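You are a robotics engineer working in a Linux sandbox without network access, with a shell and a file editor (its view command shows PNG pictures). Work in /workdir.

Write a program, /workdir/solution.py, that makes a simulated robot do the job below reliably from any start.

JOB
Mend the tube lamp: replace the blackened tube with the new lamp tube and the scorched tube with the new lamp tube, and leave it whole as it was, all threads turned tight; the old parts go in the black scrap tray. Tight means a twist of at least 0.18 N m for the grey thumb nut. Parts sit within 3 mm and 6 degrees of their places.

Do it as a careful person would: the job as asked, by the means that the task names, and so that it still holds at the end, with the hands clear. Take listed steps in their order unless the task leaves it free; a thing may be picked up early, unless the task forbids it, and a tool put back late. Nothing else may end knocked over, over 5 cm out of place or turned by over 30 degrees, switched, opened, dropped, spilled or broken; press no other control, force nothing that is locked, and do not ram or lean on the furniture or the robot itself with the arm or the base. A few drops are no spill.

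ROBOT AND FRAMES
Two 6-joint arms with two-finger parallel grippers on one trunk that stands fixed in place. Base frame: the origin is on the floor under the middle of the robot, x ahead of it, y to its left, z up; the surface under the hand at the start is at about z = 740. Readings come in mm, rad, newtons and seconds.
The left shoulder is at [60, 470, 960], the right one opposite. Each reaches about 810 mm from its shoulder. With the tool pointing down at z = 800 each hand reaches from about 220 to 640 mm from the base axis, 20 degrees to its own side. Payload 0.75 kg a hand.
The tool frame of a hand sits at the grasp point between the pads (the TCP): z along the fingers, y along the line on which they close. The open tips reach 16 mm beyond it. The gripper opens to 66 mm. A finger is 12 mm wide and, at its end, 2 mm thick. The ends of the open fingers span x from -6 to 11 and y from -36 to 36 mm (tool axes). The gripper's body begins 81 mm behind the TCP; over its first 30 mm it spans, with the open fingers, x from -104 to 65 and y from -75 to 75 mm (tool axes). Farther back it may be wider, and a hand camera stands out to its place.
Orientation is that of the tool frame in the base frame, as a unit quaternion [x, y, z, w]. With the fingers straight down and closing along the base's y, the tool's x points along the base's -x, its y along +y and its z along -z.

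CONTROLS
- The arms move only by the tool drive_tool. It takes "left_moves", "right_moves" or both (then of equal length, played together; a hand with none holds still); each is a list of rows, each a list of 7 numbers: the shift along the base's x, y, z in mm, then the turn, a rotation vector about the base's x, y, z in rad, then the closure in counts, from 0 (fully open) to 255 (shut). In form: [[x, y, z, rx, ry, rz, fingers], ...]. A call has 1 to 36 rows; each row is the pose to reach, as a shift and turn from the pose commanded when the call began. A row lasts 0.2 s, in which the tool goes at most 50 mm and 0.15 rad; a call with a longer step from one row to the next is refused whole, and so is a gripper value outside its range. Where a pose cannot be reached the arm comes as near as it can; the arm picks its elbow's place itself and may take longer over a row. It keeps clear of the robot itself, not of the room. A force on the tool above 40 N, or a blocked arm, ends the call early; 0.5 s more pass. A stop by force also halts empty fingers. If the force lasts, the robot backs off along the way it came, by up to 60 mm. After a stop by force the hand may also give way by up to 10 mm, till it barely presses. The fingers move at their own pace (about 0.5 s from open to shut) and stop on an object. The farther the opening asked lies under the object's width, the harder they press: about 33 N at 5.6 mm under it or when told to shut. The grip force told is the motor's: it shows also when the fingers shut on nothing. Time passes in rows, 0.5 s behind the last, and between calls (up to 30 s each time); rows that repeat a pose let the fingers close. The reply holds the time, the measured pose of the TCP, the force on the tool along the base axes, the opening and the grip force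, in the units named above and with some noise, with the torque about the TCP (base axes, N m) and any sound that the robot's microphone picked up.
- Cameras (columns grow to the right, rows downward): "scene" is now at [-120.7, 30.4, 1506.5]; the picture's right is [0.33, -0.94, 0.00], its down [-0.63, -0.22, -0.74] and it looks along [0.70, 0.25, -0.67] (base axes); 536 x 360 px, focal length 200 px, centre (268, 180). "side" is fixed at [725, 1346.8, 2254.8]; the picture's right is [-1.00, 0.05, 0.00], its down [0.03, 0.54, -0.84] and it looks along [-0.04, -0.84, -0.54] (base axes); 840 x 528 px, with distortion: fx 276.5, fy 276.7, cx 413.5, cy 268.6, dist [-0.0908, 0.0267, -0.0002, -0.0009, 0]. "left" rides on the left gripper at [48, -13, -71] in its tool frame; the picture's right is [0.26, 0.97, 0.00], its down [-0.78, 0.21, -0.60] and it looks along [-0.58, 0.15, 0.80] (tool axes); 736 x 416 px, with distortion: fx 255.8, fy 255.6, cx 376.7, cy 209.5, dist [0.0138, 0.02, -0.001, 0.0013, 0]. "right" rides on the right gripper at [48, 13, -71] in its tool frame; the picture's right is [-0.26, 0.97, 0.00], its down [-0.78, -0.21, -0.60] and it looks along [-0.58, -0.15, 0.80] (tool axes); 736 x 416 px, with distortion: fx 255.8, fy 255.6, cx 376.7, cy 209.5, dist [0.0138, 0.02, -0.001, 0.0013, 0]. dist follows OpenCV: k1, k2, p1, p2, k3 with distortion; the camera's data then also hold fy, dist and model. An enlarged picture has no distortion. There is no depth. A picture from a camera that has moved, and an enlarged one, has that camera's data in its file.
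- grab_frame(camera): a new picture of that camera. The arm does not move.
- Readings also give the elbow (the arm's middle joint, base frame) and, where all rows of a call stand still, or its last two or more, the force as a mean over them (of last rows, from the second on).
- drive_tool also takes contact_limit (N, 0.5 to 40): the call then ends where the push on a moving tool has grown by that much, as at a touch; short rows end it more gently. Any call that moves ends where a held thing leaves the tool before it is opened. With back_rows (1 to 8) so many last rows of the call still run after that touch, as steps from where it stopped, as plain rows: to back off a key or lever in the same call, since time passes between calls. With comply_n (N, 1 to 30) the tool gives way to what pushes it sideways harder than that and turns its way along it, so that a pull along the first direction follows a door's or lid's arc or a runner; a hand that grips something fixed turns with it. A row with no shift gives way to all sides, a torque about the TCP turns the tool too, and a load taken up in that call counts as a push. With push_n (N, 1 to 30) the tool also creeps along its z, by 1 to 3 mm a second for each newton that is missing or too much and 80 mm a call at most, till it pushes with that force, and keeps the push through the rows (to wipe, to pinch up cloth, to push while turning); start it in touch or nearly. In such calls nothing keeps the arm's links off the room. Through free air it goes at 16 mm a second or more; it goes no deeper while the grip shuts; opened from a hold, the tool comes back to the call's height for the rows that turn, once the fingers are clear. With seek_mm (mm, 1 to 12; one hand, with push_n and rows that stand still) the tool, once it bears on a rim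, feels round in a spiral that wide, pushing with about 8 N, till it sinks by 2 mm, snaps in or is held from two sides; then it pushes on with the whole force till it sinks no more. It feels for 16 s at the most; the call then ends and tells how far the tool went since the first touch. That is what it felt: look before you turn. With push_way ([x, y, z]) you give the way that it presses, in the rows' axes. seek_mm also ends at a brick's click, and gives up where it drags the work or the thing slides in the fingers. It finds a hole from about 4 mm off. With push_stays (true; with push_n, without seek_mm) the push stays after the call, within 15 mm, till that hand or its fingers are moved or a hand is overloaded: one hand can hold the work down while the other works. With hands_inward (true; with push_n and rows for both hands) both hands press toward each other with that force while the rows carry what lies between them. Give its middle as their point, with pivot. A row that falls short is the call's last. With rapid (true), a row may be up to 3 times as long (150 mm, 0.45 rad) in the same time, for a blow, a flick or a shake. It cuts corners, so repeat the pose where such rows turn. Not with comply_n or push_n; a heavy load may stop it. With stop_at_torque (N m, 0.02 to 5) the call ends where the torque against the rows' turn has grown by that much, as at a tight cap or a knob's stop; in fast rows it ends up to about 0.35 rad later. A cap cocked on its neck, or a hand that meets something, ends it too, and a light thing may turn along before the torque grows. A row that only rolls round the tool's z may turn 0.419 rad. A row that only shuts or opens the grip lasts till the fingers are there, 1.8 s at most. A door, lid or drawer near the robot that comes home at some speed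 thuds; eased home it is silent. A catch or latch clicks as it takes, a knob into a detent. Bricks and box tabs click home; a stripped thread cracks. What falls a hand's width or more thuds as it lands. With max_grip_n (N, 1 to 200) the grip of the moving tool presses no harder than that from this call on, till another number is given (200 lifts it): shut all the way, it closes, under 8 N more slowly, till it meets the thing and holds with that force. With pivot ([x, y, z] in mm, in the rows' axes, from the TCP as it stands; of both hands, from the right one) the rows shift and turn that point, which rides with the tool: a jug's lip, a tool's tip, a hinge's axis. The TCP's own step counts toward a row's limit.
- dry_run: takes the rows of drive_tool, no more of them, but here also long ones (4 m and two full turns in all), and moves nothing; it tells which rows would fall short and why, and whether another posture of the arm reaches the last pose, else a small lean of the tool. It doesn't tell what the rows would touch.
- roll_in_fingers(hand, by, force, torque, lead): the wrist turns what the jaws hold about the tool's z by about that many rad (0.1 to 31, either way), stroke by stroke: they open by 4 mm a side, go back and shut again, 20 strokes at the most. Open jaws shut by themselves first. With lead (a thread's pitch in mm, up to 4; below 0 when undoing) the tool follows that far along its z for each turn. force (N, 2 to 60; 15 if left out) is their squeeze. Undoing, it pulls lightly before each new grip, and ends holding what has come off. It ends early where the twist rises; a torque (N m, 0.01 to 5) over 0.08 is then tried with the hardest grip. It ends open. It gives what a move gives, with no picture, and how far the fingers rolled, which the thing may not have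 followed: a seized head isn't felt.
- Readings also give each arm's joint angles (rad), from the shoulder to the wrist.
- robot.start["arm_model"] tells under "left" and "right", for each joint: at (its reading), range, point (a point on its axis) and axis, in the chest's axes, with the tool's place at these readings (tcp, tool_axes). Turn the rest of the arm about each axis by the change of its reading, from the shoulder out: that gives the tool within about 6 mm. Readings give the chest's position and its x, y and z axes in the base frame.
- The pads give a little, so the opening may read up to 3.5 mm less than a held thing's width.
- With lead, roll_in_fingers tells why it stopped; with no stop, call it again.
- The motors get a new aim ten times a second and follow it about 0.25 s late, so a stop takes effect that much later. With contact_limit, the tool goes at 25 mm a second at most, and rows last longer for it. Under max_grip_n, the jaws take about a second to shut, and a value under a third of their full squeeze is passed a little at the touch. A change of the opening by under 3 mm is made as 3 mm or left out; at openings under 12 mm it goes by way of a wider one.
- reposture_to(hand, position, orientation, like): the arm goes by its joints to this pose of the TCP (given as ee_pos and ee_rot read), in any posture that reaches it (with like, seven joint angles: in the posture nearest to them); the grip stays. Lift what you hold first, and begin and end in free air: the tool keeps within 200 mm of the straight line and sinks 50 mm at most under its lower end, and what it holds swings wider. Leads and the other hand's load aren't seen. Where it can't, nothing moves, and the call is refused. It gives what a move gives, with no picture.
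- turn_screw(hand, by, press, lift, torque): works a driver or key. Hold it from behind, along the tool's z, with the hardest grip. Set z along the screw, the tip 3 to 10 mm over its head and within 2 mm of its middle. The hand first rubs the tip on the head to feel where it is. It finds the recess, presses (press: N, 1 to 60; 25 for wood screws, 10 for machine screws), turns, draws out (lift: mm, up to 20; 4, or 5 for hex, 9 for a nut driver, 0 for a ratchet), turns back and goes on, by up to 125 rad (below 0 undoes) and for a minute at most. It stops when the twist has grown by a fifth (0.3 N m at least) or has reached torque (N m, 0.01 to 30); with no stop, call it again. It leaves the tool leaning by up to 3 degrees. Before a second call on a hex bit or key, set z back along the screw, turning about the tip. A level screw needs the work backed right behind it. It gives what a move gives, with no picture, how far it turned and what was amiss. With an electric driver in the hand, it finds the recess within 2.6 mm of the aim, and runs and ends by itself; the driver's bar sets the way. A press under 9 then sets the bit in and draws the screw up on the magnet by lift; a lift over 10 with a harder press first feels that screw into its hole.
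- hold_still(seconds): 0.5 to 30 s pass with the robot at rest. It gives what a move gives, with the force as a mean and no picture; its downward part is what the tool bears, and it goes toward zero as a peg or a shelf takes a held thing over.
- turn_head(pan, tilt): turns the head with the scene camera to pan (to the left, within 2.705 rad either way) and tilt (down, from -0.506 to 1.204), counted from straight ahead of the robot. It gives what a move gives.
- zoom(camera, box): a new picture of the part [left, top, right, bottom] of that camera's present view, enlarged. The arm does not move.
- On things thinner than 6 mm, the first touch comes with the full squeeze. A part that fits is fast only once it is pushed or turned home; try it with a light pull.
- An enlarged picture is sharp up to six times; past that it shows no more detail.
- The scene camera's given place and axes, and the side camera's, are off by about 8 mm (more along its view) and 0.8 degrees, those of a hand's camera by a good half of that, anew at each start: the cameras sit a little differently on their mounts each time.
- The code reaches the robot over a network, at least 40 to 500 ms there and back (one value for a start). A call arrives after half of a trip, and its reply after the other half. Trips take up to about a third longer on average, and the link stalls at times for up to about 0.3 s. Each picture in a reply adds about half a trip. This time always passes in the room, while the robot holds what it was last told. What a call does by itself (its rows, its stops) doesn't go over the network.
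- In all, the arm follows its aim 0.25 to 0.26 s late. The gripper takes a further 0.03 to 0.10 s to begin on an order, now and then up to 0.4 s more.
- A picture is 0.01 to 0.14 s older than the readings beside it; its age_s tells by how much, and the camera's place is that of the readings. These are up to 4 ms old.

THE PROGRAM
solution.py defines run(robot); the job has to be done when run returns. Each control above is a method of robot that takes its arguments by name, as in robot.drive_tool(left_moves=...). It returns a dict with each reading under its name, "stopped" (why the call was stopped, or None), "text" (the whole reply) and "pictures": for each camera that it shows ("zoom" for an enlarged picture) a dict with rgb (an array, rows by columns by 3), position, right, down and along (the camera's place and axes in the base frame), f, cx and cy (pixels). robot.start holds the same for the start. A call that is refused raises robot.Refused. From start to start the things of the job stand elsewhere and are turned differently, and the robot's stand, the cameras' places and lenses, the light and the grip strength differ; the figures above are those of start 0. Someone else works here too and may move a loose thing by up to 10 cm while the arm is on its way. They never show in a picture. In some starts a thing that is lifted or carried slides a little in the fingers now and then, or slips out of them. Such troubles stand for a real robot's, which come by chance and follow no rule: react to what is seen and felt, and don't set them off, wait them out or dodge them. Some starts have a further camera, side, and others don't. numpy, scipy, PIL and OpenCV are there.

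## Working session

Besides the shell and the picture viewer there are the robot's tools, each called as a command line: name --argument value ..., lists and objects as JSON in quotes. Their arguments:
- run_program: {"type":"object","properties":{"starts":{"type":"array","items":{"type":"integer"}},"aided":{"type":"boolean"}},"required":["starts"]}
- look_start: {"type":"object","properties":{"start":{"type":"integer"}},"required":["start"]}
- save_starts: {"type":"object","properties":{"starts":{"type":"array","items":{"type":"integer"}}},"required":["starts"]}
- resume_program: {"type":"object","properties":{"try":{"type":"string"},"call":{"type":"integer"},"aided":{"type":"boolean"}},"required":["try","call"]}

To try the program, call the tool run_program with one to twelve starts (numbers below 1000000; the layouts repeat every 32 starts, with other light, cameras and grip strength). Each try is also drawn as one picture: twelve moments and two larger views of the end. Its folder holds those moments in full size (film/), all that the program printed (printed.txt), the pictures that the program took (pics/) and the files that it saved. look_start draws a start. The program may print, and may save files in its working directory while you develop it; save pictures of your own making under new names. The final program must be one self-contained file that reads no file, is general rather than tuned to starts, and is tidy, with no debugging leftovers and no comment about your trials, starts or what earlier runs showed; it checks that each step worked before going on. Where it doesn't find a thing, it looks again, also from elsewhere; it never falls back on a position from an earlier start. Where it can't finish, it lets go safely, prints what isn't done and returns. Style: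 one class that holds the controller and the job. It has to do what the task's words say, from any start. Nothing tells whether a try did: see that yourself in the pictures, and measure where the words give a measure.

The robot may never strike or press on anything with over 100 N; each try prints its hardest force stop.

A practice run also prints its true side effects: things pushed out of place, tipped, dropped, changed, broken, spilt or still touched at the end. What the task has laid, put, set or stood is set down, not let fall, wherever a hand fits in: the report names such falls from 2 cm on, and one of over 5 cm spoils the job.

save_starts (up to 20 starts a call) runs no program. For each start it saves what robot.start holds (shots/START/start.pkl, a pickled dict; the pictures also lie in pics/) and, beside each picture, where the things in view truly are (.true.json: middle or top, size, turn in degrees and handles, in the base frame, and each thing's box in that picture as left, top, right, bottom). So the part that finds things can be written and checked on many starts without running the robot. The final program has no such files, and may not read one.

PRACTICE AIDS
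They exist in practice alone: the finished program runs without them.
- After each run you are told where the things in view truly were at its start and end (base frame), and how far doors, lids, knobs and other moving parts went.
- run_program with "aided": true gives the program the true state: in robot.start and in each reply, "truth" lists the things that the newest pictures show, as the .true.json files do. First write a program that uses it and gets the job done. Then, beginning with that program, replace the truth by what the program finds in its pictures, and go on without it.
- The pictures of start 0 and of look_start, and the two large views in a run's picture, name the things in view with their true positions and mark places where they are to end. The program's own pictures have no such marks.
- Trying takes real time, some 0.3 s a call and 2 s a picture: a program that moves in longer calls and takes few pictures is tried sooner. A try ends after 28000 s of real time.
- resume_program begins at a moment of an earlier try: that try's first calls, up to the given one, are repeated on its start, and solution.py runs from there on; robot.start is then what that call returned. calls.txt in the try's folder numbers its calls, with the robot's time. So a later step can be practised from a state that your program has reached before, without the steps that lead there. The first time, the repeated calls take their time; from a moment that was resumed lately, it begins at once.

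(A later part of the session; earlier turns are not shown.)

```bash
cd /workdir; for d in runs/038_start*; do echo $d; grep -E "\] [lr] (lead|way)|Trying" $d/out.txt | awk '/lead/{split($0,a,"[][]"); split(a[4],b," "); if (b[3]>25) exit} {print}' | sed -E 's/ t=.*F=/ F=/; s/Tz=[^ ]* //; s/ f=.*//' | cut -c1-110 | head -24; done; grep -n "def tipped" -A6 src/*.py
```

```text
runs/038_start120
Trying again: the scrap tray is not to be seen
Trying again: the scrap tray is not to be seen
Trying again: the fingers don't get round the new tube
[529] l lead [ 0.3  6.3 15.2] F=[-1.7  1.8  3.8] w=7.2
[530] l way [0.3 8.1 9.3] [ 3.4 -2.3  2.3] short 4.3 F=[-3.1  2.5 13.6] w=8.2
[531] l way [-3.3  8.2  9.1] [ 3.  -2.2  2.2] short 4.1 F=[-2.8 -1.5  9. ] w=8.2
[532] l way [-3.1 11.3  8.9] [3.4 0.5 2.6] short 7.9 F=[-4.3  4.1 16.2] w=8.2
[538] l lead [ 1.1  4.7 14.6] F=[-3.6  2.   3.4] w=7.4
[539] l way [ 1.7  8.6 10.2] [ 3.1 -2.5  2.5] short 5.2 F=[ 2.8 -0.5 12.1] w=8.4
[540] l way [-1.8  8.2  9.9] [ 2.7 -2.4  2.5] short 4.9 F=[ 4.2 -6.3 13.2] w=8.2
[541] l way [-2.7 10.8 10.1] [3.5 0.1 2.7] short 9.1 F=[-4.9  6.1 19.5] w=8.4
[547] l lead [-0.7  5.5 15.6] F=[-0.6  0.9  6.6] w=7.2
[548] l way [ 1.5  8.5 12.3] [ 3.3 -2.4  2.1] short 7.3 F=[-1.1  3.5 18. ] w=8.2
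[554] l lead [ 0.1  4.7 14.9] F=[-1.4  2.6  7. ] w=7.4
[555] l way [ 1.   9.1 10.2] [ 2.8 -2.1  2.9] short 5.2 F=[ 2.8 -0.8 12.8] w=8.4
[556] l way [-3.4  6.9  9.9] [ 2.3 -2.4  2.2] short 4.9 F=[ 3.  -5.  13.5] w=8.4
[557] l way [-3.1  9.9 10.1] [2.7 0.  3.4] short 9.0 F=[-6.8  7.7 22.7] w=8.4
[563] l lead [ 1.8  2.7 13.8] F=[2.6 0.3 6.7] w=7.4
[564] l way [2.6 6.4 9.8] [ 2.7 -2.5  1.8] short 4.8 F=[-2.4  1.7 15.2] w=8.4
[565] l way [-2.9  5.9  9.7] [ 2.1 -2.6  1.8] short 4.6 F=[-0.6 -1.8 13.4] w=8.2
[566] l way [-2.9 11.4  9.6] [2.7 0.1 2.9] short 8.6 F=[-5.9  6.4 20.7] w=8.4
[572] l lead [ 1.7  3.1 14.7] F=[-1.3  2.   5.7] w=7.4
[573] l way [ 2.   8.8 11.2] [ 3.  -2.4  2.3] short 6.2 F=[ 1.1  1.1 15.1] w=8.2
Trying again: the reflector doesn't go down
runs/038_start132
[491] l lead [ 0.6  3.5 15.4] F=[ 7.8 -8.1 -1.8] w=7.3
[492] l way [ 0.6  5.7 10.3] [ 3.4 -2.3  0.2] short 5.3 F=[1.5 0.  9.2] w=7.9
[493] l way [-3.   6.7  9.6] [ 3.2 -2.3  0.4] short 4.6 F=[ 1.5 -4.1 10.1] w=8.2
[494] l way [-5.9  9.5  9.3] [3.7 0.  0.8] short 8.3 F=[-4.5  5.3  7.2] w=8.2
[500] l lead [ 0.5  1.7 12.8] F=[ 5.2 -6.6 -3.4] w=7.3
[501] l way [0.3 1.9 3.7] [ 2.2 -1.7 -0.2] short -1.3 F=[-3.3  2.6  3.4] w=7.3
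[502] l way [-0.6  1.9  3.8] [ 2.5 -2.  -0.2] short -1.2 F=[ 4.2 -8.7 -2.4] w=7.3
[503] l way [-0.4  2.1  2.6] [2.4 0.1 0.1] short 1.6 F=[-9.5  7.7  4.4] w=7.3
[504] l way [-0.4 -1.5  3.9] [ 3.5  0.3 -0.1] short 2.9 F=[11.  -8.  -0.1] w=7.3
[505] l way [ 0.3 -0.7 -0.4] [ 0.1 -0.2 -0.1] short 2.6 F=[-6.7  7.5  3.5] w=7.3
runs/038_start137
[496] l lead [ 0.4  3.5 13.9] F=[-3.1  4.1  4.3] w=7.4
[497] l way [ 1.   5.6 11. ] [ 3.3 -2.5 -0.1] short 6.0 F=[ 3.3 -1.9  8.5] w=8.0
[503] l lead [ 2.2  4.9 15.7] F=[ 6.9 -6.1 -1.4] w=7.4
[504] l way [ 2.6  5.9 11.3] [ 3.6 -2.5  0.1] short 6.3 F=[ 2.5 -0.9  9.9] w=8.0
[510] l lead [ 0.7  4.5 15.9] F=[-4.6  3.8  1.8] w=7.4
[511] l way [ 1.2  6.3 10.9] [ 3.5 -2.3  0.6] short 5.9 F=[ 2.8 -1.2  9.1] w=8.0
[517] l lead [ 0.8  4.4 14.4] F=[1.  0.4 6.5] w=7.4
[518] l way [1.8 2.1 3.2] [ 2.6 -1.9 -0.1] short -1.8 F=[ 0.8 -0.1  2.6] w=7.4
[519] l way [-0.1  2.2  3.9] [ 2.6 -1.9 -0.1] short -1.1 F=[  7.6 -10.9  -3.3] w=7.0
[520] l way [-0.3  2.9  2. ] [2.7 0.4 0.1] short 1.0 F=[-5.2  3.1  2.8] w=7.0
[521] l way [-0.2 -0.4  3.3] [ 3.3 -0.1 -0.1] short 2.3 F=[10.8 -6.8 -0.6] w=7.0
[522] l way [-0.1  0.3 -1.2] [ 0.3 -0.2 -0.1] short 1.8 F=[-3.2  2.9  3.1] w=7.0
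runs/038_start139
Trying again: the fingers don't get round the reflector
[516] l lead [ 1.2  3.9 15.1] F=[0.2 0.  2.3] w=7.3
[517] l way [ 1.   6.  10.8] [ 2.7 -1.5 -1.3] short 5.8 F=[-0.1 -2.   8.2] w=7.7
[523] l lead [ 0.4  3.  14.8] F=[0.6 0.1 5.9] w=7.5
[524] l way [ 0.8  5.  10.2] [ 2.8 -1.8 -0.6] short 5.2 F=[-0.2 -1.3  8.4] w=7.9
[525] l way [-8.6  4.7  9.8] [ 3.  -1.4 -0.3] short 4.8 F=[ 0.5 -2.8  8.6] w=8.1
[526] l way [-8.7  5.   9.5] [ 3.3  1.  -0. ] short 8.5 F=[-0.5 -0.3 11.2] w=8.4
[532] l lead [ 0.2  2.6 14.2] F=[-2.3  2.6  5.2] w=7.7
[533] l way [0.3 4.5 9.5] [ 2.8 -1.9 -0.4] short 4.5 F=[-0.7  0.   8.6] w=8.4
[534] l way [-8.6  5.1  9.6] [ 3.2 -1.5 -0.3] short 4.6 F=[ 1.1 -3.9  8.9] w=8.4
[535] l way [-9.   5.3  9.3] [ 3.4  1.  -0.1] short 8.3 F=[ 0.2 -1.7  9.7] w=8.4
[541] l lead [ 1.5  2.6 11.7] F=[-0.7 -0.3  1.6] w=7.3
[542] l way [1.2 3.  5.4] [ 2.5 -2.1  0.1] short 0.5 F=[-0.8  1.   4.7] w=7.3
[543] l way [-3.6  2.8  5. ] [ 2.5 -2.1 -0. ] short -0.0 F=[-5.5 -0.1  2.7] w=7.3
[544] l way [-3.4  2.7  2.2] [2.8 0.4 0.3] short 1.2 F=[-0.3 -0.6  5. ] w=7.3
[545] l way [-2.6 -0.6  2.8] [3.2 0.2 0.1] short 1.8 F=[ 7.  -5.9 -2.1] w=7.3
[546] l way [-2.4  0.  -0.6] [0.3 0.2 0.1] short 2.4 F=[-2.1  5.6  3.5] w=7.3
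runs/038_start157
[538] l lead [ 1.6  1.9 13.3] F=[ 2.8 -5.8 -4.1] w=7.1
[539] l way [1.9 1.5 5.4] [ 2.3 -2.4 -0.1] short 0.5 F=[-3.3  3.1  4.8] w=7.1
[540] l way [1.6 1.9 5.3] [ 2.6 -2.1 -0.3] short 0.4 F=[-2.3 -6.5 11.1] w=7.1
[541] l way [-2.8  1.9  2.3] [2.3 0.2 0.2] short 1.3 F=[-8.1  7.9  4.1] w=7.1
[542] l way [-0.9 -1.7  3.1] [3.  0.2 0. ] short 2.1 F=[ 9.1 -9.8 -2.6] w=7.1
[543] l way [-1.  -1.1 -0.6] [ 0.2  0.  -0. ] short 2.4 F=[-6.3  7.8  4.9] w=7.1
runs/038_start66
[493] l lead [ 1.3  3.  14.4] F=[ 1.  -2.7  5.9] w=7.3
[494] l way [0.6 5.6 9.6] [ 3.  -2.3 -0.4] short 4.6 F=[-1.5  0.9 11.8] w=8.1
[495] l way [0.  6.  9.5] [ 3.2 -2.1 -0.6] short 4.5 F=[-0.8 -2.7 12.3] w=8.1
[496] l way [-0.8  7.3  9.3] [ 3.2  0.2 -0.4] short 8.3 F=[-4.6  4.4 12.9] w=8.1
[502] l lead [ 1.4  3.9 14.7] F=[ 1.4 -2.3  5.8] w=7.4
[503] l way [0.1 5.6 9.6] [ 2.8 -1.9 -0.3] short 4.6 F=[-0.5  1.  11.2] w=8.3
[504] l way [0.  5.8 9.6] [ 3.  -2.1 -0.5] short 4.6 F=[ 0.6 -1.3 17.9] w=8.3
[505] l way [-0.9  7.5  9. ] [ 2.9  0.5 -0.3] short 8.0 F=[-6.1  6.4 13.5] w=8.3
[511] l lead [ 1.8  3.3 14.3] F=[ 0.  -0.3  5.4] w=7.4
[512] l way [1.1 5.6 9.7] [ 2.8 -2.2 -0.5] short 4.7 F=[ 1.3 -1.4 11.5] w=8.3
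[513] l way [0.8 5.6 9.6] [ 3.  -2.2 -0.7] short 4.6 F=[ 3.9 -8.2 14.9] w=8.3
[514] l way [-0.8  8.3  9.4] [ 3.4  0.4 -0.3] short 8.4 F=[-6.3  5.3 15.5] w=8.4
[520] l lead [ 1.8  3.4 13.7] F=[ 1.4 -1.2  4.3] w=7.3
[521] l way [1.4 3.1 5.4] [ 2.7 -2.1  0.2] short 0.4 F=[-1.1 -0.1  6.2] w=7.3
[522] l way [-1.1  2.8  5.1] [ 2.7 -2.1 -0.2] short 0.1 F=[  3.8 -10.6  -2. ] w=7.1
[523] l way [-0.8  3.1  2.2] [2.6 0.5 0.3] short 1.2 F=[-5.7  5.7  3.7] w=7.3
[524] l way [-0.5 -0.3  3.7] [ 3.1 -0.2  0.1] short 2.7 F=[10.3 -6.8 -1.1] w=7.1
[525] l way [-0.1  0.4 -0.9] [0.2 0.  0. ] short 2.1 F=[-3.   8.   5.6] w=7.1
runs/038_start70
Trying again: the fingers don't get round the reflector
[532] r lead [-0.1  3.5 14.1] F=[ 0.  -0.5  1.9] w=7.4
[533] r way [-2.5  3.4 12.6] [ 2.4 -0.8 -1. ] short 7.5 F=[1.8 0.4 7.8] w=7.4
[539] r lead [ 0.4  2.8 15.6] F=[-2.3 -3.   3.2] w=7.4
[540] r way [-0.8  3.9 12.7] [ 2.5 -1.6 -0.6] short 7.7 F=[-0.8 -1.9  8.3] w=7.8
[546] r lead [ 0.2  0.4 13.9] F=[ 5.2  7.8 -3.7] w=7.1
[547] r way [0.5 0.  6.2] [ 2.6 -1.9  0.1] short 1.2 F=[-1.5 -0.5  3.2] w=7.1
[548] r way [-0.9 -0.1  3.7] [ 2.6 -2.4  0.2] short -1.3 F=[ -8.6 -12.3   2.5] w=7.1
[549] r way [-0.8 -0.2  5. ] [2.5 0.3 0.5] short 4.0 F=[3.6 5.2 0.6] w=7.1
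[550] r way [-1.  -3.2  3.9] [2.6 0.3 0.1] short 2.9 F=[9.1 6.  0.5] w=7.1
[551] r way [-0.8 -2.8  0.4] [0.2 0.2 0.4] short 3.4 F=[ -6.6 -10.6   5.8] w=7.1
runs/038_start82
[496] l lead [ 0.8  3.6 14.6] F=[ 1.4 -1.3  5.2] w=7.3
[497] l way [ 0.6  6.1 10. ] [ 3.2 -2.3  0. ] short 5.0 F=[ 2.5 -2.7  8.4] w=7.8
[498] l way [-0.1  6.1  9.6] [ 3.2 -2.5  0.2] short 4.6 F=[ 3.1 -7.4 11.3] w=7.9
[499] l way [-3.9  9.2  9.4] [3.5 0.2 0.8] short 8.4 F=[-4.5  6.   8.7] w=7.9
[505] l lead [ 0.2  3.7 14.8] F=[-2.4  3.   4.9] w=7.3
[506] l way [ 1.2  5.9 10.5] [ 3.2 -2.2  0. ] short 5.5 F=[ 1.9 -0.2  7.3] w=7.9
[512] l lead [ 2.1  3.9 15. ] F=[-0.5 -0.7  5.3] w=7.3
[513] l way [ 2.3  6.4 10.1] [ 3.3 -2.7  0.5] short 5.2 F=[ 1.2 -1.3  8.7] w=8.1
[514] l way [-0.8  7.   9.7] [ 3.4 -2.4  0.4] short 4.7 F=[ 2.5 -6.1 11.6] w=8.2
[515] l way [-4.6  9.6  9.5] [ 3.7 -0.1  1.1] short 8.5 F=[-4.5  4.5  6.7] w=8.2
[521] l lead [-1.3  1.1  8.9] F=[-1.4  1.  -0.8] w=7.2
[522] l way [0.1 3.3 4. ] [ 2.6 -1.9  0.1] short -1.0 F=[ 0.9 -0.6  3.2] w=7.2
[523] l way [-0.8  2.9  4.7] [ 2.8 -2.1 -0.1] short -0.3 F=[  5.6 -12.7  -3.8] w=7.2
[524] l way [-1.2  3.4  2.7] [2.5 0.4 0.4] short 1.7 F=[-6.   4.9  2.2] w=7.3
[525] l way [-0.8 -0.1  3.9] [ 3.3  0.  -0. ] short 2.9 F=[10.8 -9.  -1.2] w=7.2
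[526] l way [-0.9  0.5 -0.1] [ 0.5 -0.1 -0. ] short 2.9 F=[-3.6  5.7  4.3] w=7.3
runs/038_start84
[496] l lead [ 1.   3.4 14.5] F=[ 3.1 -1.7  6.6] w=7.3
[497] l way [1.6 2.1 4.4] [ 2.6 -1.8 -0.1] short -0.6 F=[ 0.5 -1.2  2. ] w=7.2
[498] l way [-0.   1.8  4.9] [ 2.8 -2.2 -0.2] short -0.0 F=[  5.5 -10.4  -3.6] w=7.2
[499] l way [-0.1  2.2  2.5] [2.5 0.4 0.1] short 1.5 F=[-6.7  6.   3.6] w=7.2
[500] l way [ 0.6 -1.4  3.8] [ 3.3 -0.2 -0.1] short 2.8 F=[ 9.6 -6.7 -1.2] w=7.2
[501] l way [ 0.6 -0.7 -0.6] [ 0.3 -0.  -0.1] short 2.4 F=[-2.6  4.9  5.4] w=7.2
runs/038_start87
[506] l lead [ 1.   3.7 14.8] F=[10.1 -9.7 -1.9] w=7.1
[507] l way [0.7 5.5 9.4] [ 3.4 -2.1  0.2] short 4.4 F=[ 0.3  0.3 10. ] w=8.2
[508] l way [-5.8  1.8  2.6] [ 2.1 -1.9 -0.2] short -2.4 F=[-0.6 -3.5  3.2] w=7.1
[509] l way [-5.5  2.8 -1.3] [2.4 0.5 0. ] short -2.3 F=[-7.8  8.   3. ] w=7.1
[510] l way [-4.1 -1.7  0.3] [ 2.9  0.2 -0.3] short -0.7 F=[ 14.3 -11.8  -2.6] w=7.1
[511] l way [-3.7 -1.1 -1.9] [ 0.1  0.  -0.1] short 1.1 F=[-7.9  8.5  3.2] w=7.1
Trying again: the reflector doesn't sit in its place
Trying again: the lamp is not to be seen
Trying again: the lamp is not to be seen
Trying again: the lamp is not to be seen
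Trying again: the lamp is not to be seen
Trying again: the lamp is not to be seen
runs/038_start93
Trying again: the fingers don't get round the lamp
[536] l lead [ 0.1  4.3 14.1] F=[ 1.4 -1.7  4.4] w=7.4
[537] l way [ 0.8  6.4 11.1] [ 2.9 -2.5  1.5] short 6.0 F=[ 2.9 -0.7  9.4] w=7.9
[543] l lead [ 1.3  4.6 15.6] F=[-4.4  3.4  4.7] w=7.4
[544] l way [ 1.7  6.9 11.8] [ 3.  -2.4  1.1] short 6.8 F=[ 3.7 -1.1  9.1] w=7.9
[550] l lead [ 0.1  4.  15.2] F=[ 7.7 -3.6 -0.9] w=7.4
[551] l way [ 1.7  5.5 11.1] [ 2.8 -2.6  1.3] short 6.1 F=[0.7 1.3 9.1] w=7.9
[556] l lead [ 1.2  3.4 14.5] F=[ 2.1 -1.  -3.6] w=7.2
[557] l way [0.8 3.6 8.3] [ 2.9 -2.3 -0.1] short 3.3 F=[-0.1  1.7 12. ] w=7.2
[558] l way [0.6 3.6 8.4] [ 2.9 -2.3 -0.1] short 3.4 F=[-1.5 -2.1 11.3] w=7.2
[559] l way [0.9 3.8 8.6] [ 2.5 -0.1  0.1] short 7.6 F=[-8.5  6.2 15.4] w=7.2
[565] l lead [ 0.9  1.7 11.6] F=[ 6.  -3.  -3.5] w=7.2
[566] l way [0.2 1.7 5. ] [ 2.4 -1.7  0. ] short 0.1 F=[-1.9  2.7  5.6] w=7.2
[567] l way [-0.9  1.8  4.8] [ 2.2 -2.  -0.3] short -0.2 F=[-6.8  1.8  2.2] w=7.2
[568] l way [-2.   1.9  2.3] [ 2.4  0.8 -0.1] short 1.4 F=[-4.   1.7 -0.5] w=7.2
[569] l way [-0.5 -1.4  2.8] [ 3.2  0.3 -0.1] short 1.8 F=[ 8.3 -3.2 -1.6] w=7.2
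[570] l way [-0.  -0.7 -1. ] [ 0.1  0.2 -0.3] short 2.0 F=[-6.3  4.3  6.3] w=7.2
runs/038_start99
[587] l lead [ 0.2  4.  15.1] F=[-1.2  2.6  6. ] w=7.3
[588] l way [ 0.6  6.1 10.6] [ 3.4 -2.2  0.3] short 5.6 F=[ 3.5 -3.9  9.3] w=7.9
[594] l lead [ 1.4  3.7 15.4] F=[-2.8  2.3  5.5] w=7.3
[595] l way [ 1.6  5.9 10.8] [ 3.5 -2.2  0.2] short 5.8 F=[ 2.5 -4.1  9.3] w=8.2
[601] l lead [ 0.4  3.5 15.4] F=[-0.3  1.4  6.8] w=7.3
[602] l way [ 0.8  6.3 10. ] [ 3.4 -2.1  0.2] short 5.0 F=[ 2.7 -2.2  9.2] w=8.2
[603] l way [0.6 6.4 9.9] [ 3.4 -2.6  0.2] short 4.9 F=[ 1.1 -4.7 13.6] w=8.2
[604] l way [-6.4  9.4  9.4] [3.7 0.2 1.2] short 8.4 F=[-4.4  5.6  8.2] w=8.2
[610] l lead [ 2.7  2.9 15.5] F=[ 6.8 -9.2 -2.3] w=7.3
[611] l way [2.3 3.  5.7] [ 2.8 -2.1  0. ] short 0.7 F=[-0.1 -0.2  4.6] w=7.3
[612] l way [-1.2  3.1  5.6] [ 2.8 -2.   0.1] short 0.6 F=[  4.9 -10.2  -1.8] w=7.3
[613] l way [-0.9  3.6  2.7] [2.7 0.3 0.3] short 1.7 F=[-7.3  6.3  3.9] w=7.3
[614] l way [-0.4  0.2  4.2] [ 3.3 -0.   0.1] short 3.2 F=[ 11.2 -11.8  -1.3] w=7.3
[615] l way [-0.3  0.7 -0.5] [ 0.5 -0.   0.1] short 2.5 F=[-3.7  5.7  3.3] w=7.3
Trying again: the reflector doesn't sit in its place
Trying again: the lamp is not to be seen
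Trying again: the lamp is not to be seen
Trying again: the lamp is not to be seen
Trying again: the lamp is not to be seen
Trying again: the robot refused drive_tool (row 33 steps farther than a row can; nothing moved)
src/a_geo.py:76:def tipped(x, y, z, front=0.0, left=0.0):
src/a_geo.py-77-    """A plate's pose from its seat, with its front and its left side lowered by so many degrees."""
src/a_geo.py-78-    return shift(x, y, z) @ about(84 * Z, turn(X, front) @ turn(Y, -left))
src/a_geo.py-79-
src/a_geo.py-80-
src/a_geo.py-81-def on_table(x, y, yaw):
src/a_geo.py-82-    return shift(x, y, TABLE) @ turn(Z, yaw)
```

```bash
cd /workdir; cat src/c_models.py
```

```text
# ---------------------------------------------------------------- the things

SIDES = (-1, 1)
STUD_X, FLANGE, STUD_TOP = 122.0, 108.0, 119.0
NUT_RADIUS, NUT_HEIGHT = 12.6, 14.0
SLOTS = [shift(x, 60, 22) for x in (-29, 29)]
SOCKETS = [shift(x, 85, 66) for x in (-75, -25, 25, 75)]
LAMP_BOX = (-135, -87, 0), (135, 153, 118)
HOOD_BOX = (-133, -85, 88.5), (133, 85, 134)
REFLECTOR_BOX = (-113, -75, 57), (113, 75, 99)
TRAY_BOX = (-66, -105, 0), (66, 105, 29)
TUBE_BOX = (-16, -140, -10), (16, 13, 10)
NUT_BOX = (-13, -13, 0), (13, 13, 14)
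P = dict(cw=64.0, cl=104.0, ch=29.0, ci=0.5, hw=132.3, hd=83.7, fx=110.0, arch=7.6, lip=89.0, hx=39.5, hy=9.1, hz=134.0, hr=4.0, rz=108.3, ry=149.1, rx=130.6,
         lx=100.2, l0=96.2, l1=141.2, wo=132.0, wi=113.6, wf=84.0, wz=87.7, bi=76.7, bz=88.5, li=108.0, lz=84.0,
         bw=16.0, bh=10.0, bl=24.0, br=3.0, gx=7.2, gr=6.0, gl=140.0, pw=6.6, ph=5.4, pl=13.0, tz=66.0, ty=85.0, t1=25.0, t2=75.0,
         fw=112.8, fd=74.6, fz=84.5, fhx=25.0, fhy=4.0, fhz=98.9, sw=105.0, sz=58.0, holer=3.2, nr=12.25, nh=3.3)


def finger_model(width):
    edges = []
    for s in SIDES:
        inner = width / 2
        edges += [line([-2.7, s * (inner + 0.4), 12], [-22.9, s * (inner + 5.9), -44], [Z], 30, kind="outline"),
                  line([8.7, s * (inner + 2.8), 14.2], [15.1, s * (inner + 16), -17], [Z], 24, kind="outline"),
                  line([0.1, s * inner, 15.95], [6.9, s * inner, 15.95], [Z], 8, kind="outline")]
    return model(edges)


def finger_hulls(width):
    blade = [[-1, -0.7, 17], [10.5, -0.7, 17], [10.5, 3, 17], [17, 16, -14], [20, 22, -35], [19, 4.5, -35],
             [-29, 6, -58], [-29, 20, -58]]
    root = [[18, 5, -30], [18, 28, -30], [25, 5, -38], [25, 28, -38], [27, 6, -50], [27, 32, -50],
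            [22, 7, -62], [26, 45, -64], [-29, 7, -62], [-29, 45, -62]]
    return [(np.array(hull) + [TIPS[0, 0], width / 2, 0]) * [1, s, 1] for s in SIDES for hull in (blade, root)]


def hood_edges(p=P):
    g = Record(**p)
    across = np.linspace(-0.97, 0.97, 40)
    edges = []
    for s in SIDES:
        edges += [line([s * g.hw, -g.hd, FLANGE], [s * g.hw, g.hd, FLANGE], [Z, s * X], 30),
                  line([s * g.hw, -g.hd, g.lip], [s * g.hw, g.hd, g.lip], [s * X], 20),
                  line([s * g.fx, -g.hd, FLANGE], [s * g.fx, g.hd, FLANGE], [Z], 24, kind="seam"),
                  line([-g.hx + 3, s * (g.hy - g.hr), g.hz - g.hr], [g.hx - 3, s * (g.hy - g.hr), g.hz - g.hr], [Z, s * Y], 14, radius=g.hr),
                  line([s * (g.hx - g.hr), -g.hy + 2, g.hz - g.hr], [s * (g.hx - g.hr), g.hy - 2, g.hz - g.hr], [Z, s * X], 4, radius=g.hr),
                  edge(np.c_[across * g.fx, 0 * across + s * g.hd, FLANGE + g.arch * (1 - across ** 2)], X, [Z, s * Y]),
                  line([-g.hw, s * g.hd, g.lip], [g.hw, s * g.hd, g.lip], [s * Y], 40)]
        edges += [line([s * g.fx, t * g.hd, FLANGE], [s * g.hw, t * g.hd, FLANGE], [Z, t * Y], 5) for t in SIDES]
    solids = [([-g.hw, -g.hd, g.lip], [g.hw, g.hd, FLANGE]), ([-g.hx, -g.hy, 110], [g.hx, g.hy, g.hz - 1]),
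              ([-70, -g.hd, 100], [70, g.hd, FLANGE + 0.7 * g.arch])]
    return edges, solids


def rear_edges(p=P):
    g = Record(**p)
    edges = [line([-g.rx + 3, g.ry - 2, g.rz - 2], [g.rx - 3, g.ry - 2, g.rz - 2], [Z, Y], 40, radius=2)]
    edges += [line([-g.lx, y, g.rz], [g.lx, y, g.rz], [Z], 30) for y in (g.l0, g.l1)]
    for s in SIDES:
        edges += [line([s * (g.rx - 2), g.hd + 3, g.rz - 2], [s * (g.rx - 2), g.ry - 3, g.rz - 2], [Z, s * X], 12, radius=2),
                  line([s * g.lx, g.l0, g.rz], [s * g.lx, g.l1, g.rz], [Z], 8)]
    return edges, [([-g.rx, g.hd - 1, 0], [g.rx, g.ry, g.rz])]


def closed_lamp(p=P):
    (hood, hood_solids), (rear, rear_solids) = hood_edges(p), rear_edges(p)
    return model(hood + rear, hood_solids + rear_solids, (0, 0, FLANGE))


def frame_edges(p=P):
    g = Record(**p)
    edges = [line([-g.wo, -g.wf, g.wz], [g.wo, -g.wf, g.wz], [Z, -Y], 40),
             line([-105, -g.bi, g.bz], [105, -g.bi, g.bz], [Z, Y], 34)]
    solids = [([-g.wo, -g.wf, 80], [g.wo, -g.bi, g.bz])]
    for s in SIDES:
        edges += [line([s * g.wo, -g.wf, g.wz], [s * g.wo, 84, g.wz], [Z, s * X], 30),
                  line([s * g.wi, -75, g.wz], [s * g.wi, 80, g.wz], [Z, -s * X], 30)]
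        edges += [line([s * STUD_X, 0, g.wz + 4], [s * STUD_X, 0, STUD_TOP - 1], [face], 6, radius=3 * t, kind="outline")
                  for t in SIDES for face in [0 * Z]]
        solids.append(np.sort([[s * g.wi, -g.wf, 0], [s * g.wo, 84, g.wz]], 0))
    return edges, solids


def box_edges(low, high, radius=0.0, pitch=3.0):
    """The twelve edges of a box, rounded by a radius."""
    middle, half = (np.array(low) + high) / 2, (np.array(high) - low) / 2 - radius
    edges = []
    for along, a, b in ((X, Y, Z), (Y, Z, X), (Z, X, Y)):
        count = max(3, int(2 * round(half @ along) / pitch))
        for s in SIDES:
            for t in SIDES:
                edges.append(line(middle + half * (s * a + t * b - along), middle + half * (s * a + t * b + along),
                                  [s * a, t * b], count, radius=radius))
    return edges


def tube_edges(p=P, with_plug=False):
    """The tube, with the origin where its plug leaves its base and the plug along y."""
    g = Record(**p)
    base, plug = ([-g.bw, -g.bl, -g.bh], [g.bw, 0, g.bh]), ([-g.pw, 0, -g.ph], [g.pw, g.pl, g.ph])
    edges = box_edges(*base, radius=g.br, pitch=2.7) + box_edges(*plug, pitch=2.7) * with_plug
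    for s in SIDES:
        edges += [line([s * g.gx, -g.bl - 2, 0], [s * g.gx, 5 - g.gl, 0], [0 * Z], 24, radius=t * g.gr, kind="outline") for t in SIDES]
        edges.append(line([s * g.gx - 3, 3 - g.gl, 0], [s * g.gx + 3, 3 - g.gl, 0], [-Y], 3, radius=3, kind="outline"))
    glass = [([s * g.gx - 4.6, 2 - g.gl, -4.6], [s * g.gx + 4.6, -g.bl, 4.6]) for s in SIDES]
    return edges, [base, plug, *glass]


def tube_model(with_plug=True):
    return model(*tube_edges(with_plug=with_plug), (0, -12, 0))


def moved(edges, solids, offset):
    return [{**e, "points": e["points"] + offset} for e in edges], [np.array(s) + offset for s in solids]


def reflector_edges(p=P):
    g = Record(**p)
    handle = [-g.fhx, -g.fhy, g.fz], [g.fhx, g.fhy, g.fhz]
    edges = box_edges(*handle)
    for s in SIDES:
        edges += [line([s * g.fw, -g.fd, g.fz], [s * g.fw, g.fd, g.fz], [Z], 30),
                  line([-g.fw, s * g.fd, g.fz], [g.fw, s * g.fd, g.fz], [Z], 44)]
    return edges, [handle]


def reflector_model():
    return model(*reflector_edges(), (0, 0, 86))


def open_lamp(sockets=(), reflector=False):
    """The lamp without its hood, with its reflector or with tubes in the given sockets."""
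    parts = [frame_edges(), rear_edges(), *[moved(*tube_edges(), SOCKETS[k][:3, 3]) for k in sockets]]
    parts += [reflector_edges()] if reflector else []
    return model(sum((edges for edges, _ in parts), []), sum((solids for _, solids in parts), []), (0, 20, 88))


def hood_model(p=P):
    edges, solids = hood_edges(p)
    return model(edges + [ring([s * STUD_X, 0, FLANGE], p["holer"], 10) for s in SIDES], solids, (0, 0, FLANGE))


def nut_model(p=P):
    return model([ring(NUT_HEIGHT * Z, p["nr"], 32), ring(NUT_HEIGHT * Z, p["nh"], 10)], centre=(0, 0, NUT_HEIGHT))


def scrap_model(p=P):
    edges = []
    for out, half, length in ((X, p["cw"], p["cl"]), (Y, p["cl"], p["cw"])):
        for way in (-out, out):
            along = (length - 10) * np.cross(Z, way)
            for middle, face in ((half * way + p["ch"] * Z, 0.15 * Z - way), ((half - p["ci"]) * way, way)):
                edges.append(line(middle - along, middle + along, [face], round(length / 20) * 8, kind="rim"))
    return model(edges, centre=(0, 0, 29))


def stock_model():
    """The blue tray with the new tubes in it."""
    edges, solids = [], []
    for across, along, half, length in ((X, Y, 65, 90), (Y, X, 100, 55)):
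        for out in (-across, across):
            for inset, z, faces in ((0, 11.5, [Z, out]), (3, 11.5, [Z, -out]), (2, 0, [out])):
                middle = (half - inset) * out + z * Z
                edges.append(line(middle - length * along, middle + length * along, faces, length // 3 + 3))
    for slot in SLOTS:
        tube, tube_solids = moved(*tube_edges(with_plug=True), slot[:3, 3])
        edges, solids = edges + tube, solids + tube_solids
    return model(edges, solids, (0, 0, 20))
```

```bash
cd /workdir; ctx(){ grep -n "$2" runs/038_start$1/out.txt | cut -d: -f1 | while read n; do sed -n "$((n-$3)),$((n+$4))p" runs/038_start$1/out.txt | cut -c1-150; echo; done; }; echo 120; ctx 120 "scrap tray is not" 6 3; ctx 120 "get round" 5 6; echo 139; ctx 139 "get round" 5 6; echo 70;  ctx 70 "get round" 5 6; echo 93; ctx 93 "get round" 5 5; echo 82; ctx 82 "has gone" 4 5
```

```text
120
      loose 35.8 0.89 tight 4.6 0.50
  [268] l held blackened tube share 0.89 sup 55 sc 36 cov 0.38 sp 0.7 moved [-0.1  1.  -1.1] [ 7.9 -0.7  0.5]
  [270] r offered share 0.93 sup 102 sc 72 cov 0.78 sp 1.6 moved [-1.  -2.3 -2.1] [ 3.4  1.7 -0.4]
  [272] r offered share 0.95 sup 109 sc 75 cov 0.78 sp 1.0 moved [ 0.5 -0.7 -0.2] [-0.6  0.3 -0.1]
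[273] r at glass t=550 p=[ 0.8  0.4 -0.7] F=[-2.9 -3.8 -0.5] Tz=0.18 w=56.0 f=0.0
  [278] r held blackened tube share 0.86 sup 88 sc 57 cov 0.62 sp 1.0 moved [-0.   2.5  0.9] [-0.8  0.2 -0.1]
Trying again: the scrap tray is not to be seen
  [293] r held blackened tube share 0.90 sup 92 sc 63 cov 0.66 sp 0.9 moved [-0.1  0.4  0. ] [0.2 0.2 0. ]
  [295] r find scrap tray share 0.89 sup 43 sc 30 cov 0.52 sp 3.0 moved [ 0.1 -3.7 -1.9] [ 0.3 -1.  -1.4]
  [297] r held blackened tube share 0.82 sup 84 sc 48 cov 0.60 sp 0.9 moved [-0.2  0.1 -0.1] [0.3 0.1 0.2]

      loose 33.2 0.86 tight 31.5 0.87
  [392] l held scorched tube share 0.87 sup 51 sc 31 cov 0.36 sp 0.6 moved [ 0.  -0.6 -0.1] [-0.3 -0.1  0.3]
  [394] r offered share 0.95 sup 107 sc 78 cov 0.82 sp 1.7 moved [-1.2 -0.9 -1.7] [3.  1.7 0.1]
  [396] r offered share 0.95 sup 110 sc 78 cov 0.79 sp 1.0 moved [0.1 0.2 0.1] [-0.3  0.5  0. ]
[398] r at glass t=778 p=[-0.7  0.6  0.1] F=[5.1 4.6 0.3] Tz=0.08 w=55.5 f=0.0
  [403] r held scorched tube share 0.88 sup 83 sc 57 cov 0.59 sp 0.9 moved [-0.   0.5 -0.3] [-0.7  0.   0.2]
Trying again: the scrap tray is not to be seen
      loose 55.5 0.87 tight 54.5 0.87
  [418] r held scorched tube share 0.87 sup 83 sc 54 cov 0.58 sp 0.8 moved [ 0.1  0.1 -0. ] [-0.6  0.1 -0.1]
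  [420] r find scrap tray share 1.00 sup 49 sc 34 cov 0.62 sp 3.2 moved [ 1.7  7.2 -2.7] [-1.2 -0.1 -0.1]

   in the tray [ 23.9 -67.4  18.8  24.1  85.6  17. ]
  [434] l fix new tube share 0.95 sup 77 sc 54 cov 0.56 sp 0.8 moved [-2.  -2.5  0.4] [-0.2  0.  -0.1]
  [436] l fix new tube share 0.96 sup 69 sc 45 cov 0.48 sp 0.6 moved [ 0.5 -1.6  0.9] [-0.3 -0.1  0.3]
  [438] l fix new tube share 0.88 sup 71 sc 45 cov 0.50 sp 0.6 moved [ 0.3 -1.1  0.3] [-0.  -0.1 -0.1]
[440] l closed in t=858 p=[ 5.9 -0.   0. ] F=[0.5 0.5 0.1] Tz=-0.04 w=43.9 f=0.1
Trying again: the fingers don't get round the new tube
  [451] l fix new tube share 0.93 sup 77 sc 53 cov 0.56 sp 0.9 moved [-0.7  2.2 -1.3] [ 0.3  0.2 -0.2]
  [453] l fix new tube share 0.96 sup 69 sc 45 cov 0.48 sp 0.7 moved [ 0.  -1.2  1.3] [-0.2 -0.1  0.2]
  [455] l fix new tube share 0.90 sup 73 sc 47 cov 0.52 sp 0.6 moved [ 0.7 -0.8  0.1] [-0.1 -0.1 -0.1]
[457] l closed in t=886 p=[ 0.7 -1.7 -2.1] F=[ 1.8  0.3 -0.1] Tz=0.0 w=43.9 f=0.2
[458] l grasped new tube t=888 p=[  2.1 -15.8  13.2] F=[ 1.2  0.8 -1. ] Tz=-0.15 w=31.0 f=31.9
      loose 35.1 0.89 tight 31.8 0.87

  [590] l fix lamp share 0.87 sup 288 sc 190 cov 0.36 sp 0.2 moved [ 0.2  0.3 -0.1] [-0.1  0.   0.1]
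  [593] l fix reflector share 0.96 sup 113 sc 80 cov 0.58 sp 0.4 moved [-0.7  0.1 -0.6] [-7.3  0.9  1.3]
  [595] l fix reflector share 0.95 sup 110 sc 78 cov 0.53 sp 0.3 moved [ 1.5  0.4 -1.2] [ 0.6 -0.2 -0.1]
  [597] l fix reflector share 0.89 sup 91 sc 63 cov 0.45 sp 0.3 moved [ 1.4  0.2 -0.1] [-0.1 -0.  -0.2]
[599] l closed in t=1121 p=[-5.   1.9 -3.2] F=[-0.1  0.6 -3.5] Tz=0.09 w=28.7 f=0.1
Trying again: the fingers don't get round the reflector
  [610] l fix lamp share 0.87 sup 282 sc 187 cov 0.36 sp 0.2 moved [-0.2 -0.3 -0.1] [ 0. -0.  0.]
  [613] l fix reflector share 0.86 sup 86 sc 58 cov 0.48 sp 0.4 moved [-1.3 -0.  -0.2] [ 0.3  0.  -0.1]
  [615] l fix reflector share 0.91 sup 104 sc 75 cov 0.50 sp 0.3 moved [0.1 0.2 0.1] [-0.2 -0.   0. ]
  [617] l fix reflector share 0.83 sup 86 sc 60 cov 0.43 sp 0.3 moved [ 0.4 -0.1  0. ] [-0.  -0.  -0.1]
[619] l closed in t=1162 p=[0.6 1.  0.1] F=[ 1.7 -3.7 -4.5] Tz=-0.03 w=28.7 f=0.1
[620] l grasped reflector t=1164 p=[ -3.    1.3 107.6] F=[-1.8  1.6  0.6] Tz=0.07 w=7.2 f=31.6

139
  [478] l fix lamp share 0.90 sup 302 sc 208 cov 0.39 sp 0.2 moved [ 1.8 -1.  -1.1] [-0.1 -0.6 -0.3]
  [481] l fix reflector share 1.00 sup 106 sc 79 cov 0.59 sp 0.4 moved [ 1.1  1.4 -2.1] [-4.6 -0.6  0.4]
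  [483] l fix reflector share 0.93 sup 93 sc 65 cov 0.48 sp 0.3 moved [-1.6 -0.2 -0.1] [-0.1  0.  -0.1]
  [485] l fix reflector share 0.86 sup 84 sc 56 cov 0.43 sp 0.3 moved [ 0.1 -0.1  0.1] [0.1 0.3 0.1]
[487] l closed in t=1145 p=[-2.8 -0.1 -4.3] F=[ 2.5 -1.2 -3.6] Tz=-0.06 w=28.8 f=0.0
Trying again: the fingers don't get round the reflector
  [498] l fix lamp share 0.88 sup 288 sc 190 cov 0.37 sp 0.2 moved [-0.1  0.5  0.1] [-0.1  0.  -0.1]
  [501] l fix reflector share 0.99 sup 104 sc 74 cov 0.57 sp 0.4 moved [1.6 0.5 0.6] [ 0.1 -0.5  0.4]
  [503] l fix reflector share 0.93 sup 93 sc 63 cov 0.48 sp 0.3 moved [-1.7 -0.6 -0.4] [-0.1  0.1 -0.5]
  [505] l fix reflector share 0.88 sup 84 sc 56 cov 0.43 sp 0.3 moved [-1.5  0.1 -0.4] [ 0.2  0.2 -0.1]
[507] l closed in t=1192 p=[-0.9 -0.6 -0.8] F=[-4.9  1.6  1.5] Tz=0.01 w=28.8 f=0.1
[508] l grasped reflector t=1193 p=[  2.7   0.6 107.7] F=[-8.2  3.6  1.8] Tz=0.01 w=7.3 f=32.9

70
  [495] r fix reflector share 0.91 sup 109 sc 75 cov 0.62 sp 0.4 moved [ 0.8  1.9 -6.1] [-10.5  -1.    0.6]
  [497] r fix reflector share 1.00 sup 107 sc 76 cov 0.63 sp 0.4 moved [ 0.7  0.9 -1.3] [ 0.7 -0.3 -0.2]
  [499] r fix reflector share 0.94 sup 112 sc 78 cov 0.56 sp 0.3 moved [-0.6 -1.   1.4] [-0.1  0.2  0.3]
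  [501] r fix reflector share 0.93 sup 92 sc 60 cov 0.50 sp 0.4 moved [-1.7 -0.  -0.1] [-0.   0.1 -0. ]
[503] r closed in t=1127 p=[-3.2  1.  -3. ] F=[ 7.5  2.4 -3.7] Tz=-0.01 w=26.0 f=0.0
Trying again: the fingers don't get round the reflector
  [514] r fix lamp share 0.92 sup 367 sc 255 cov 0.47 sp 0.2 moved [ 0.3 -0.3 -0.2] [-0.  -0.1 -0.1]
  [517] r fix reflector share 0.96 sup 101 sc 72 cov 0.60 sp 0.4 moved [ 1.7  0.2 -0.9] [ 0.  -0.1 -0. ]
  [519] r fix reflector share 0.98 sup 120 sc 83 cov 0.59 sp 0.3 moved [-0.1  0.1  0.5] [-0.   0.   0.1]
  [521] r fix reflector share 0.89 sup 91 sc 62 cov 0.49 sp 0.3 moved [-0.8 -0.3 -0. ] [-0.1  0.1 -0. ]
[523] r closed in t=1172 p=[2.3 0.7 1.7] F=[2.7 0.1 1.3] Tz=0.06 w=26.0 f=0.1
[524] r grasped reflector t=1174 p=[  4.7  -1.2 103.8] F=[-3.7 -2.4  1. ] Tz=0.02 w=7.1 f=32.5

93
[155] l down 4 t=362 p=[-0.5  0.7 -0.9] F=[-6.5 -0.9 10.9] Tz=-0.03 w=24.5 f=23.5
  [162] l fix lamp share 0.94 sup 146 sc 99 cov 0.41 sp 0.7 moved [-0.6 -0.6 -0.2] [-0.3 -0.  -0.1]
  [164] l fix lamp share 0.93 sup 96 sc 65 cov 0.27 sp 0.7 moved [-0.   0.5 -0.7] [0.2 0.  0. ]
  [166] l fix lamp share 0.90 sup 65 sc 43 cov 0.18 sp 0.8 moved [-0.1  0.2  0.3] [-0.  0.  0.]
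[168] l closed in t=386 p=[-1.6  0.3 -4.6] F=[ 6.1 -8.8 -1.4] Tz=-0.01 w=44.5 f=0.1
Trying again: the fingers don't get round the lamp
  [179] l fix lamp share 0.95 sup 146 sc 100 cov 0.41 sp 0.7 moved [ 0.3 -0.7  0.3] [-0.2 -0.1 -0. ]
  [181] l fix lamp share 0.95 sup 97 sc 66 cov 0.27 sp 0.7 moved [-0.2  0.7 -0.5] [ 0.2  0.  -0. ]
  [183] l fix lamp share 0.86 sup 63 sc 40 cov 0.18 sp 0.8 moved [0.1 0.4 1.7] [ 0.2 -0.1  0. ]
[185] l closed in t=418 p=[ 1.4 -1.   0.2] F=[ 4.6 -6.  -2.1] Tz=-0.02 w=44.5 f=0.0
  [187] l fix lamp share 0.89 sup 55 sc 37 cov 0.15 sp 1.0 moved [ 0.3  0.4 -0.9] [-0.1  0.1  0. ]

82
[658] l tighten 6.6 twist 0.22 idle 0.00 t=1364 p=[ 1.9 -0.1 20. ] F=[ 4.3 -5.9 -3.2] Tz=0.28 w=24.8 f=32.8
[659] l tighten 6.1 twist 0.28 idle 0.00 t=1366 p=[ 1.9 -0.1 20. ] F=[ 2.5 -2.7 -3.9] Tz=0.28 w=24.8 f=32.9
  [666] r fix nut share 0.97 sup 34 sc 23 cov 0.98 sp 0.4 moved [-0.5 -0.  -0.2] [ 0. -0. -0.]
  [668] r fix nut share 0.14 sup 6 sc -15 cov 0.14 sp 1.3 moved [ 4.7 -3.9  3.6] [-0. -0. -0.]
Trying again: the nut has gone from its place
  [679] r fix nut share 0.10 sup 3 sc -13 cov 0.10 sp 1.2 moved [5.2 0.5 1.9] [0. 0. 0.]
  [682] r find nut share 1.00 sup 18 sc 13 cov 1.00 sp 0.7 moved [-37.1  34.9  -0.4] [ 0. -0.  0.]
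  [685] r fix nut share 1.00 sup 34 sc 24 cov 1.00 sp 0.4 moved [0.1 0.5 0.1] [-0.  0.  0.]
  [687] r fix nut share 0.88 sup 36 sc 25 cov 0.88 sp 0.4 moved [-0.  -0.   0.8] [-0.1 -0.  -0. ]
  [689] r fix nut share 0.88 sup 37 sc 25 cov 0.88 sp 0.3 moved [-2.6  1.2  4. ] [0.1 0.  0. ]
```

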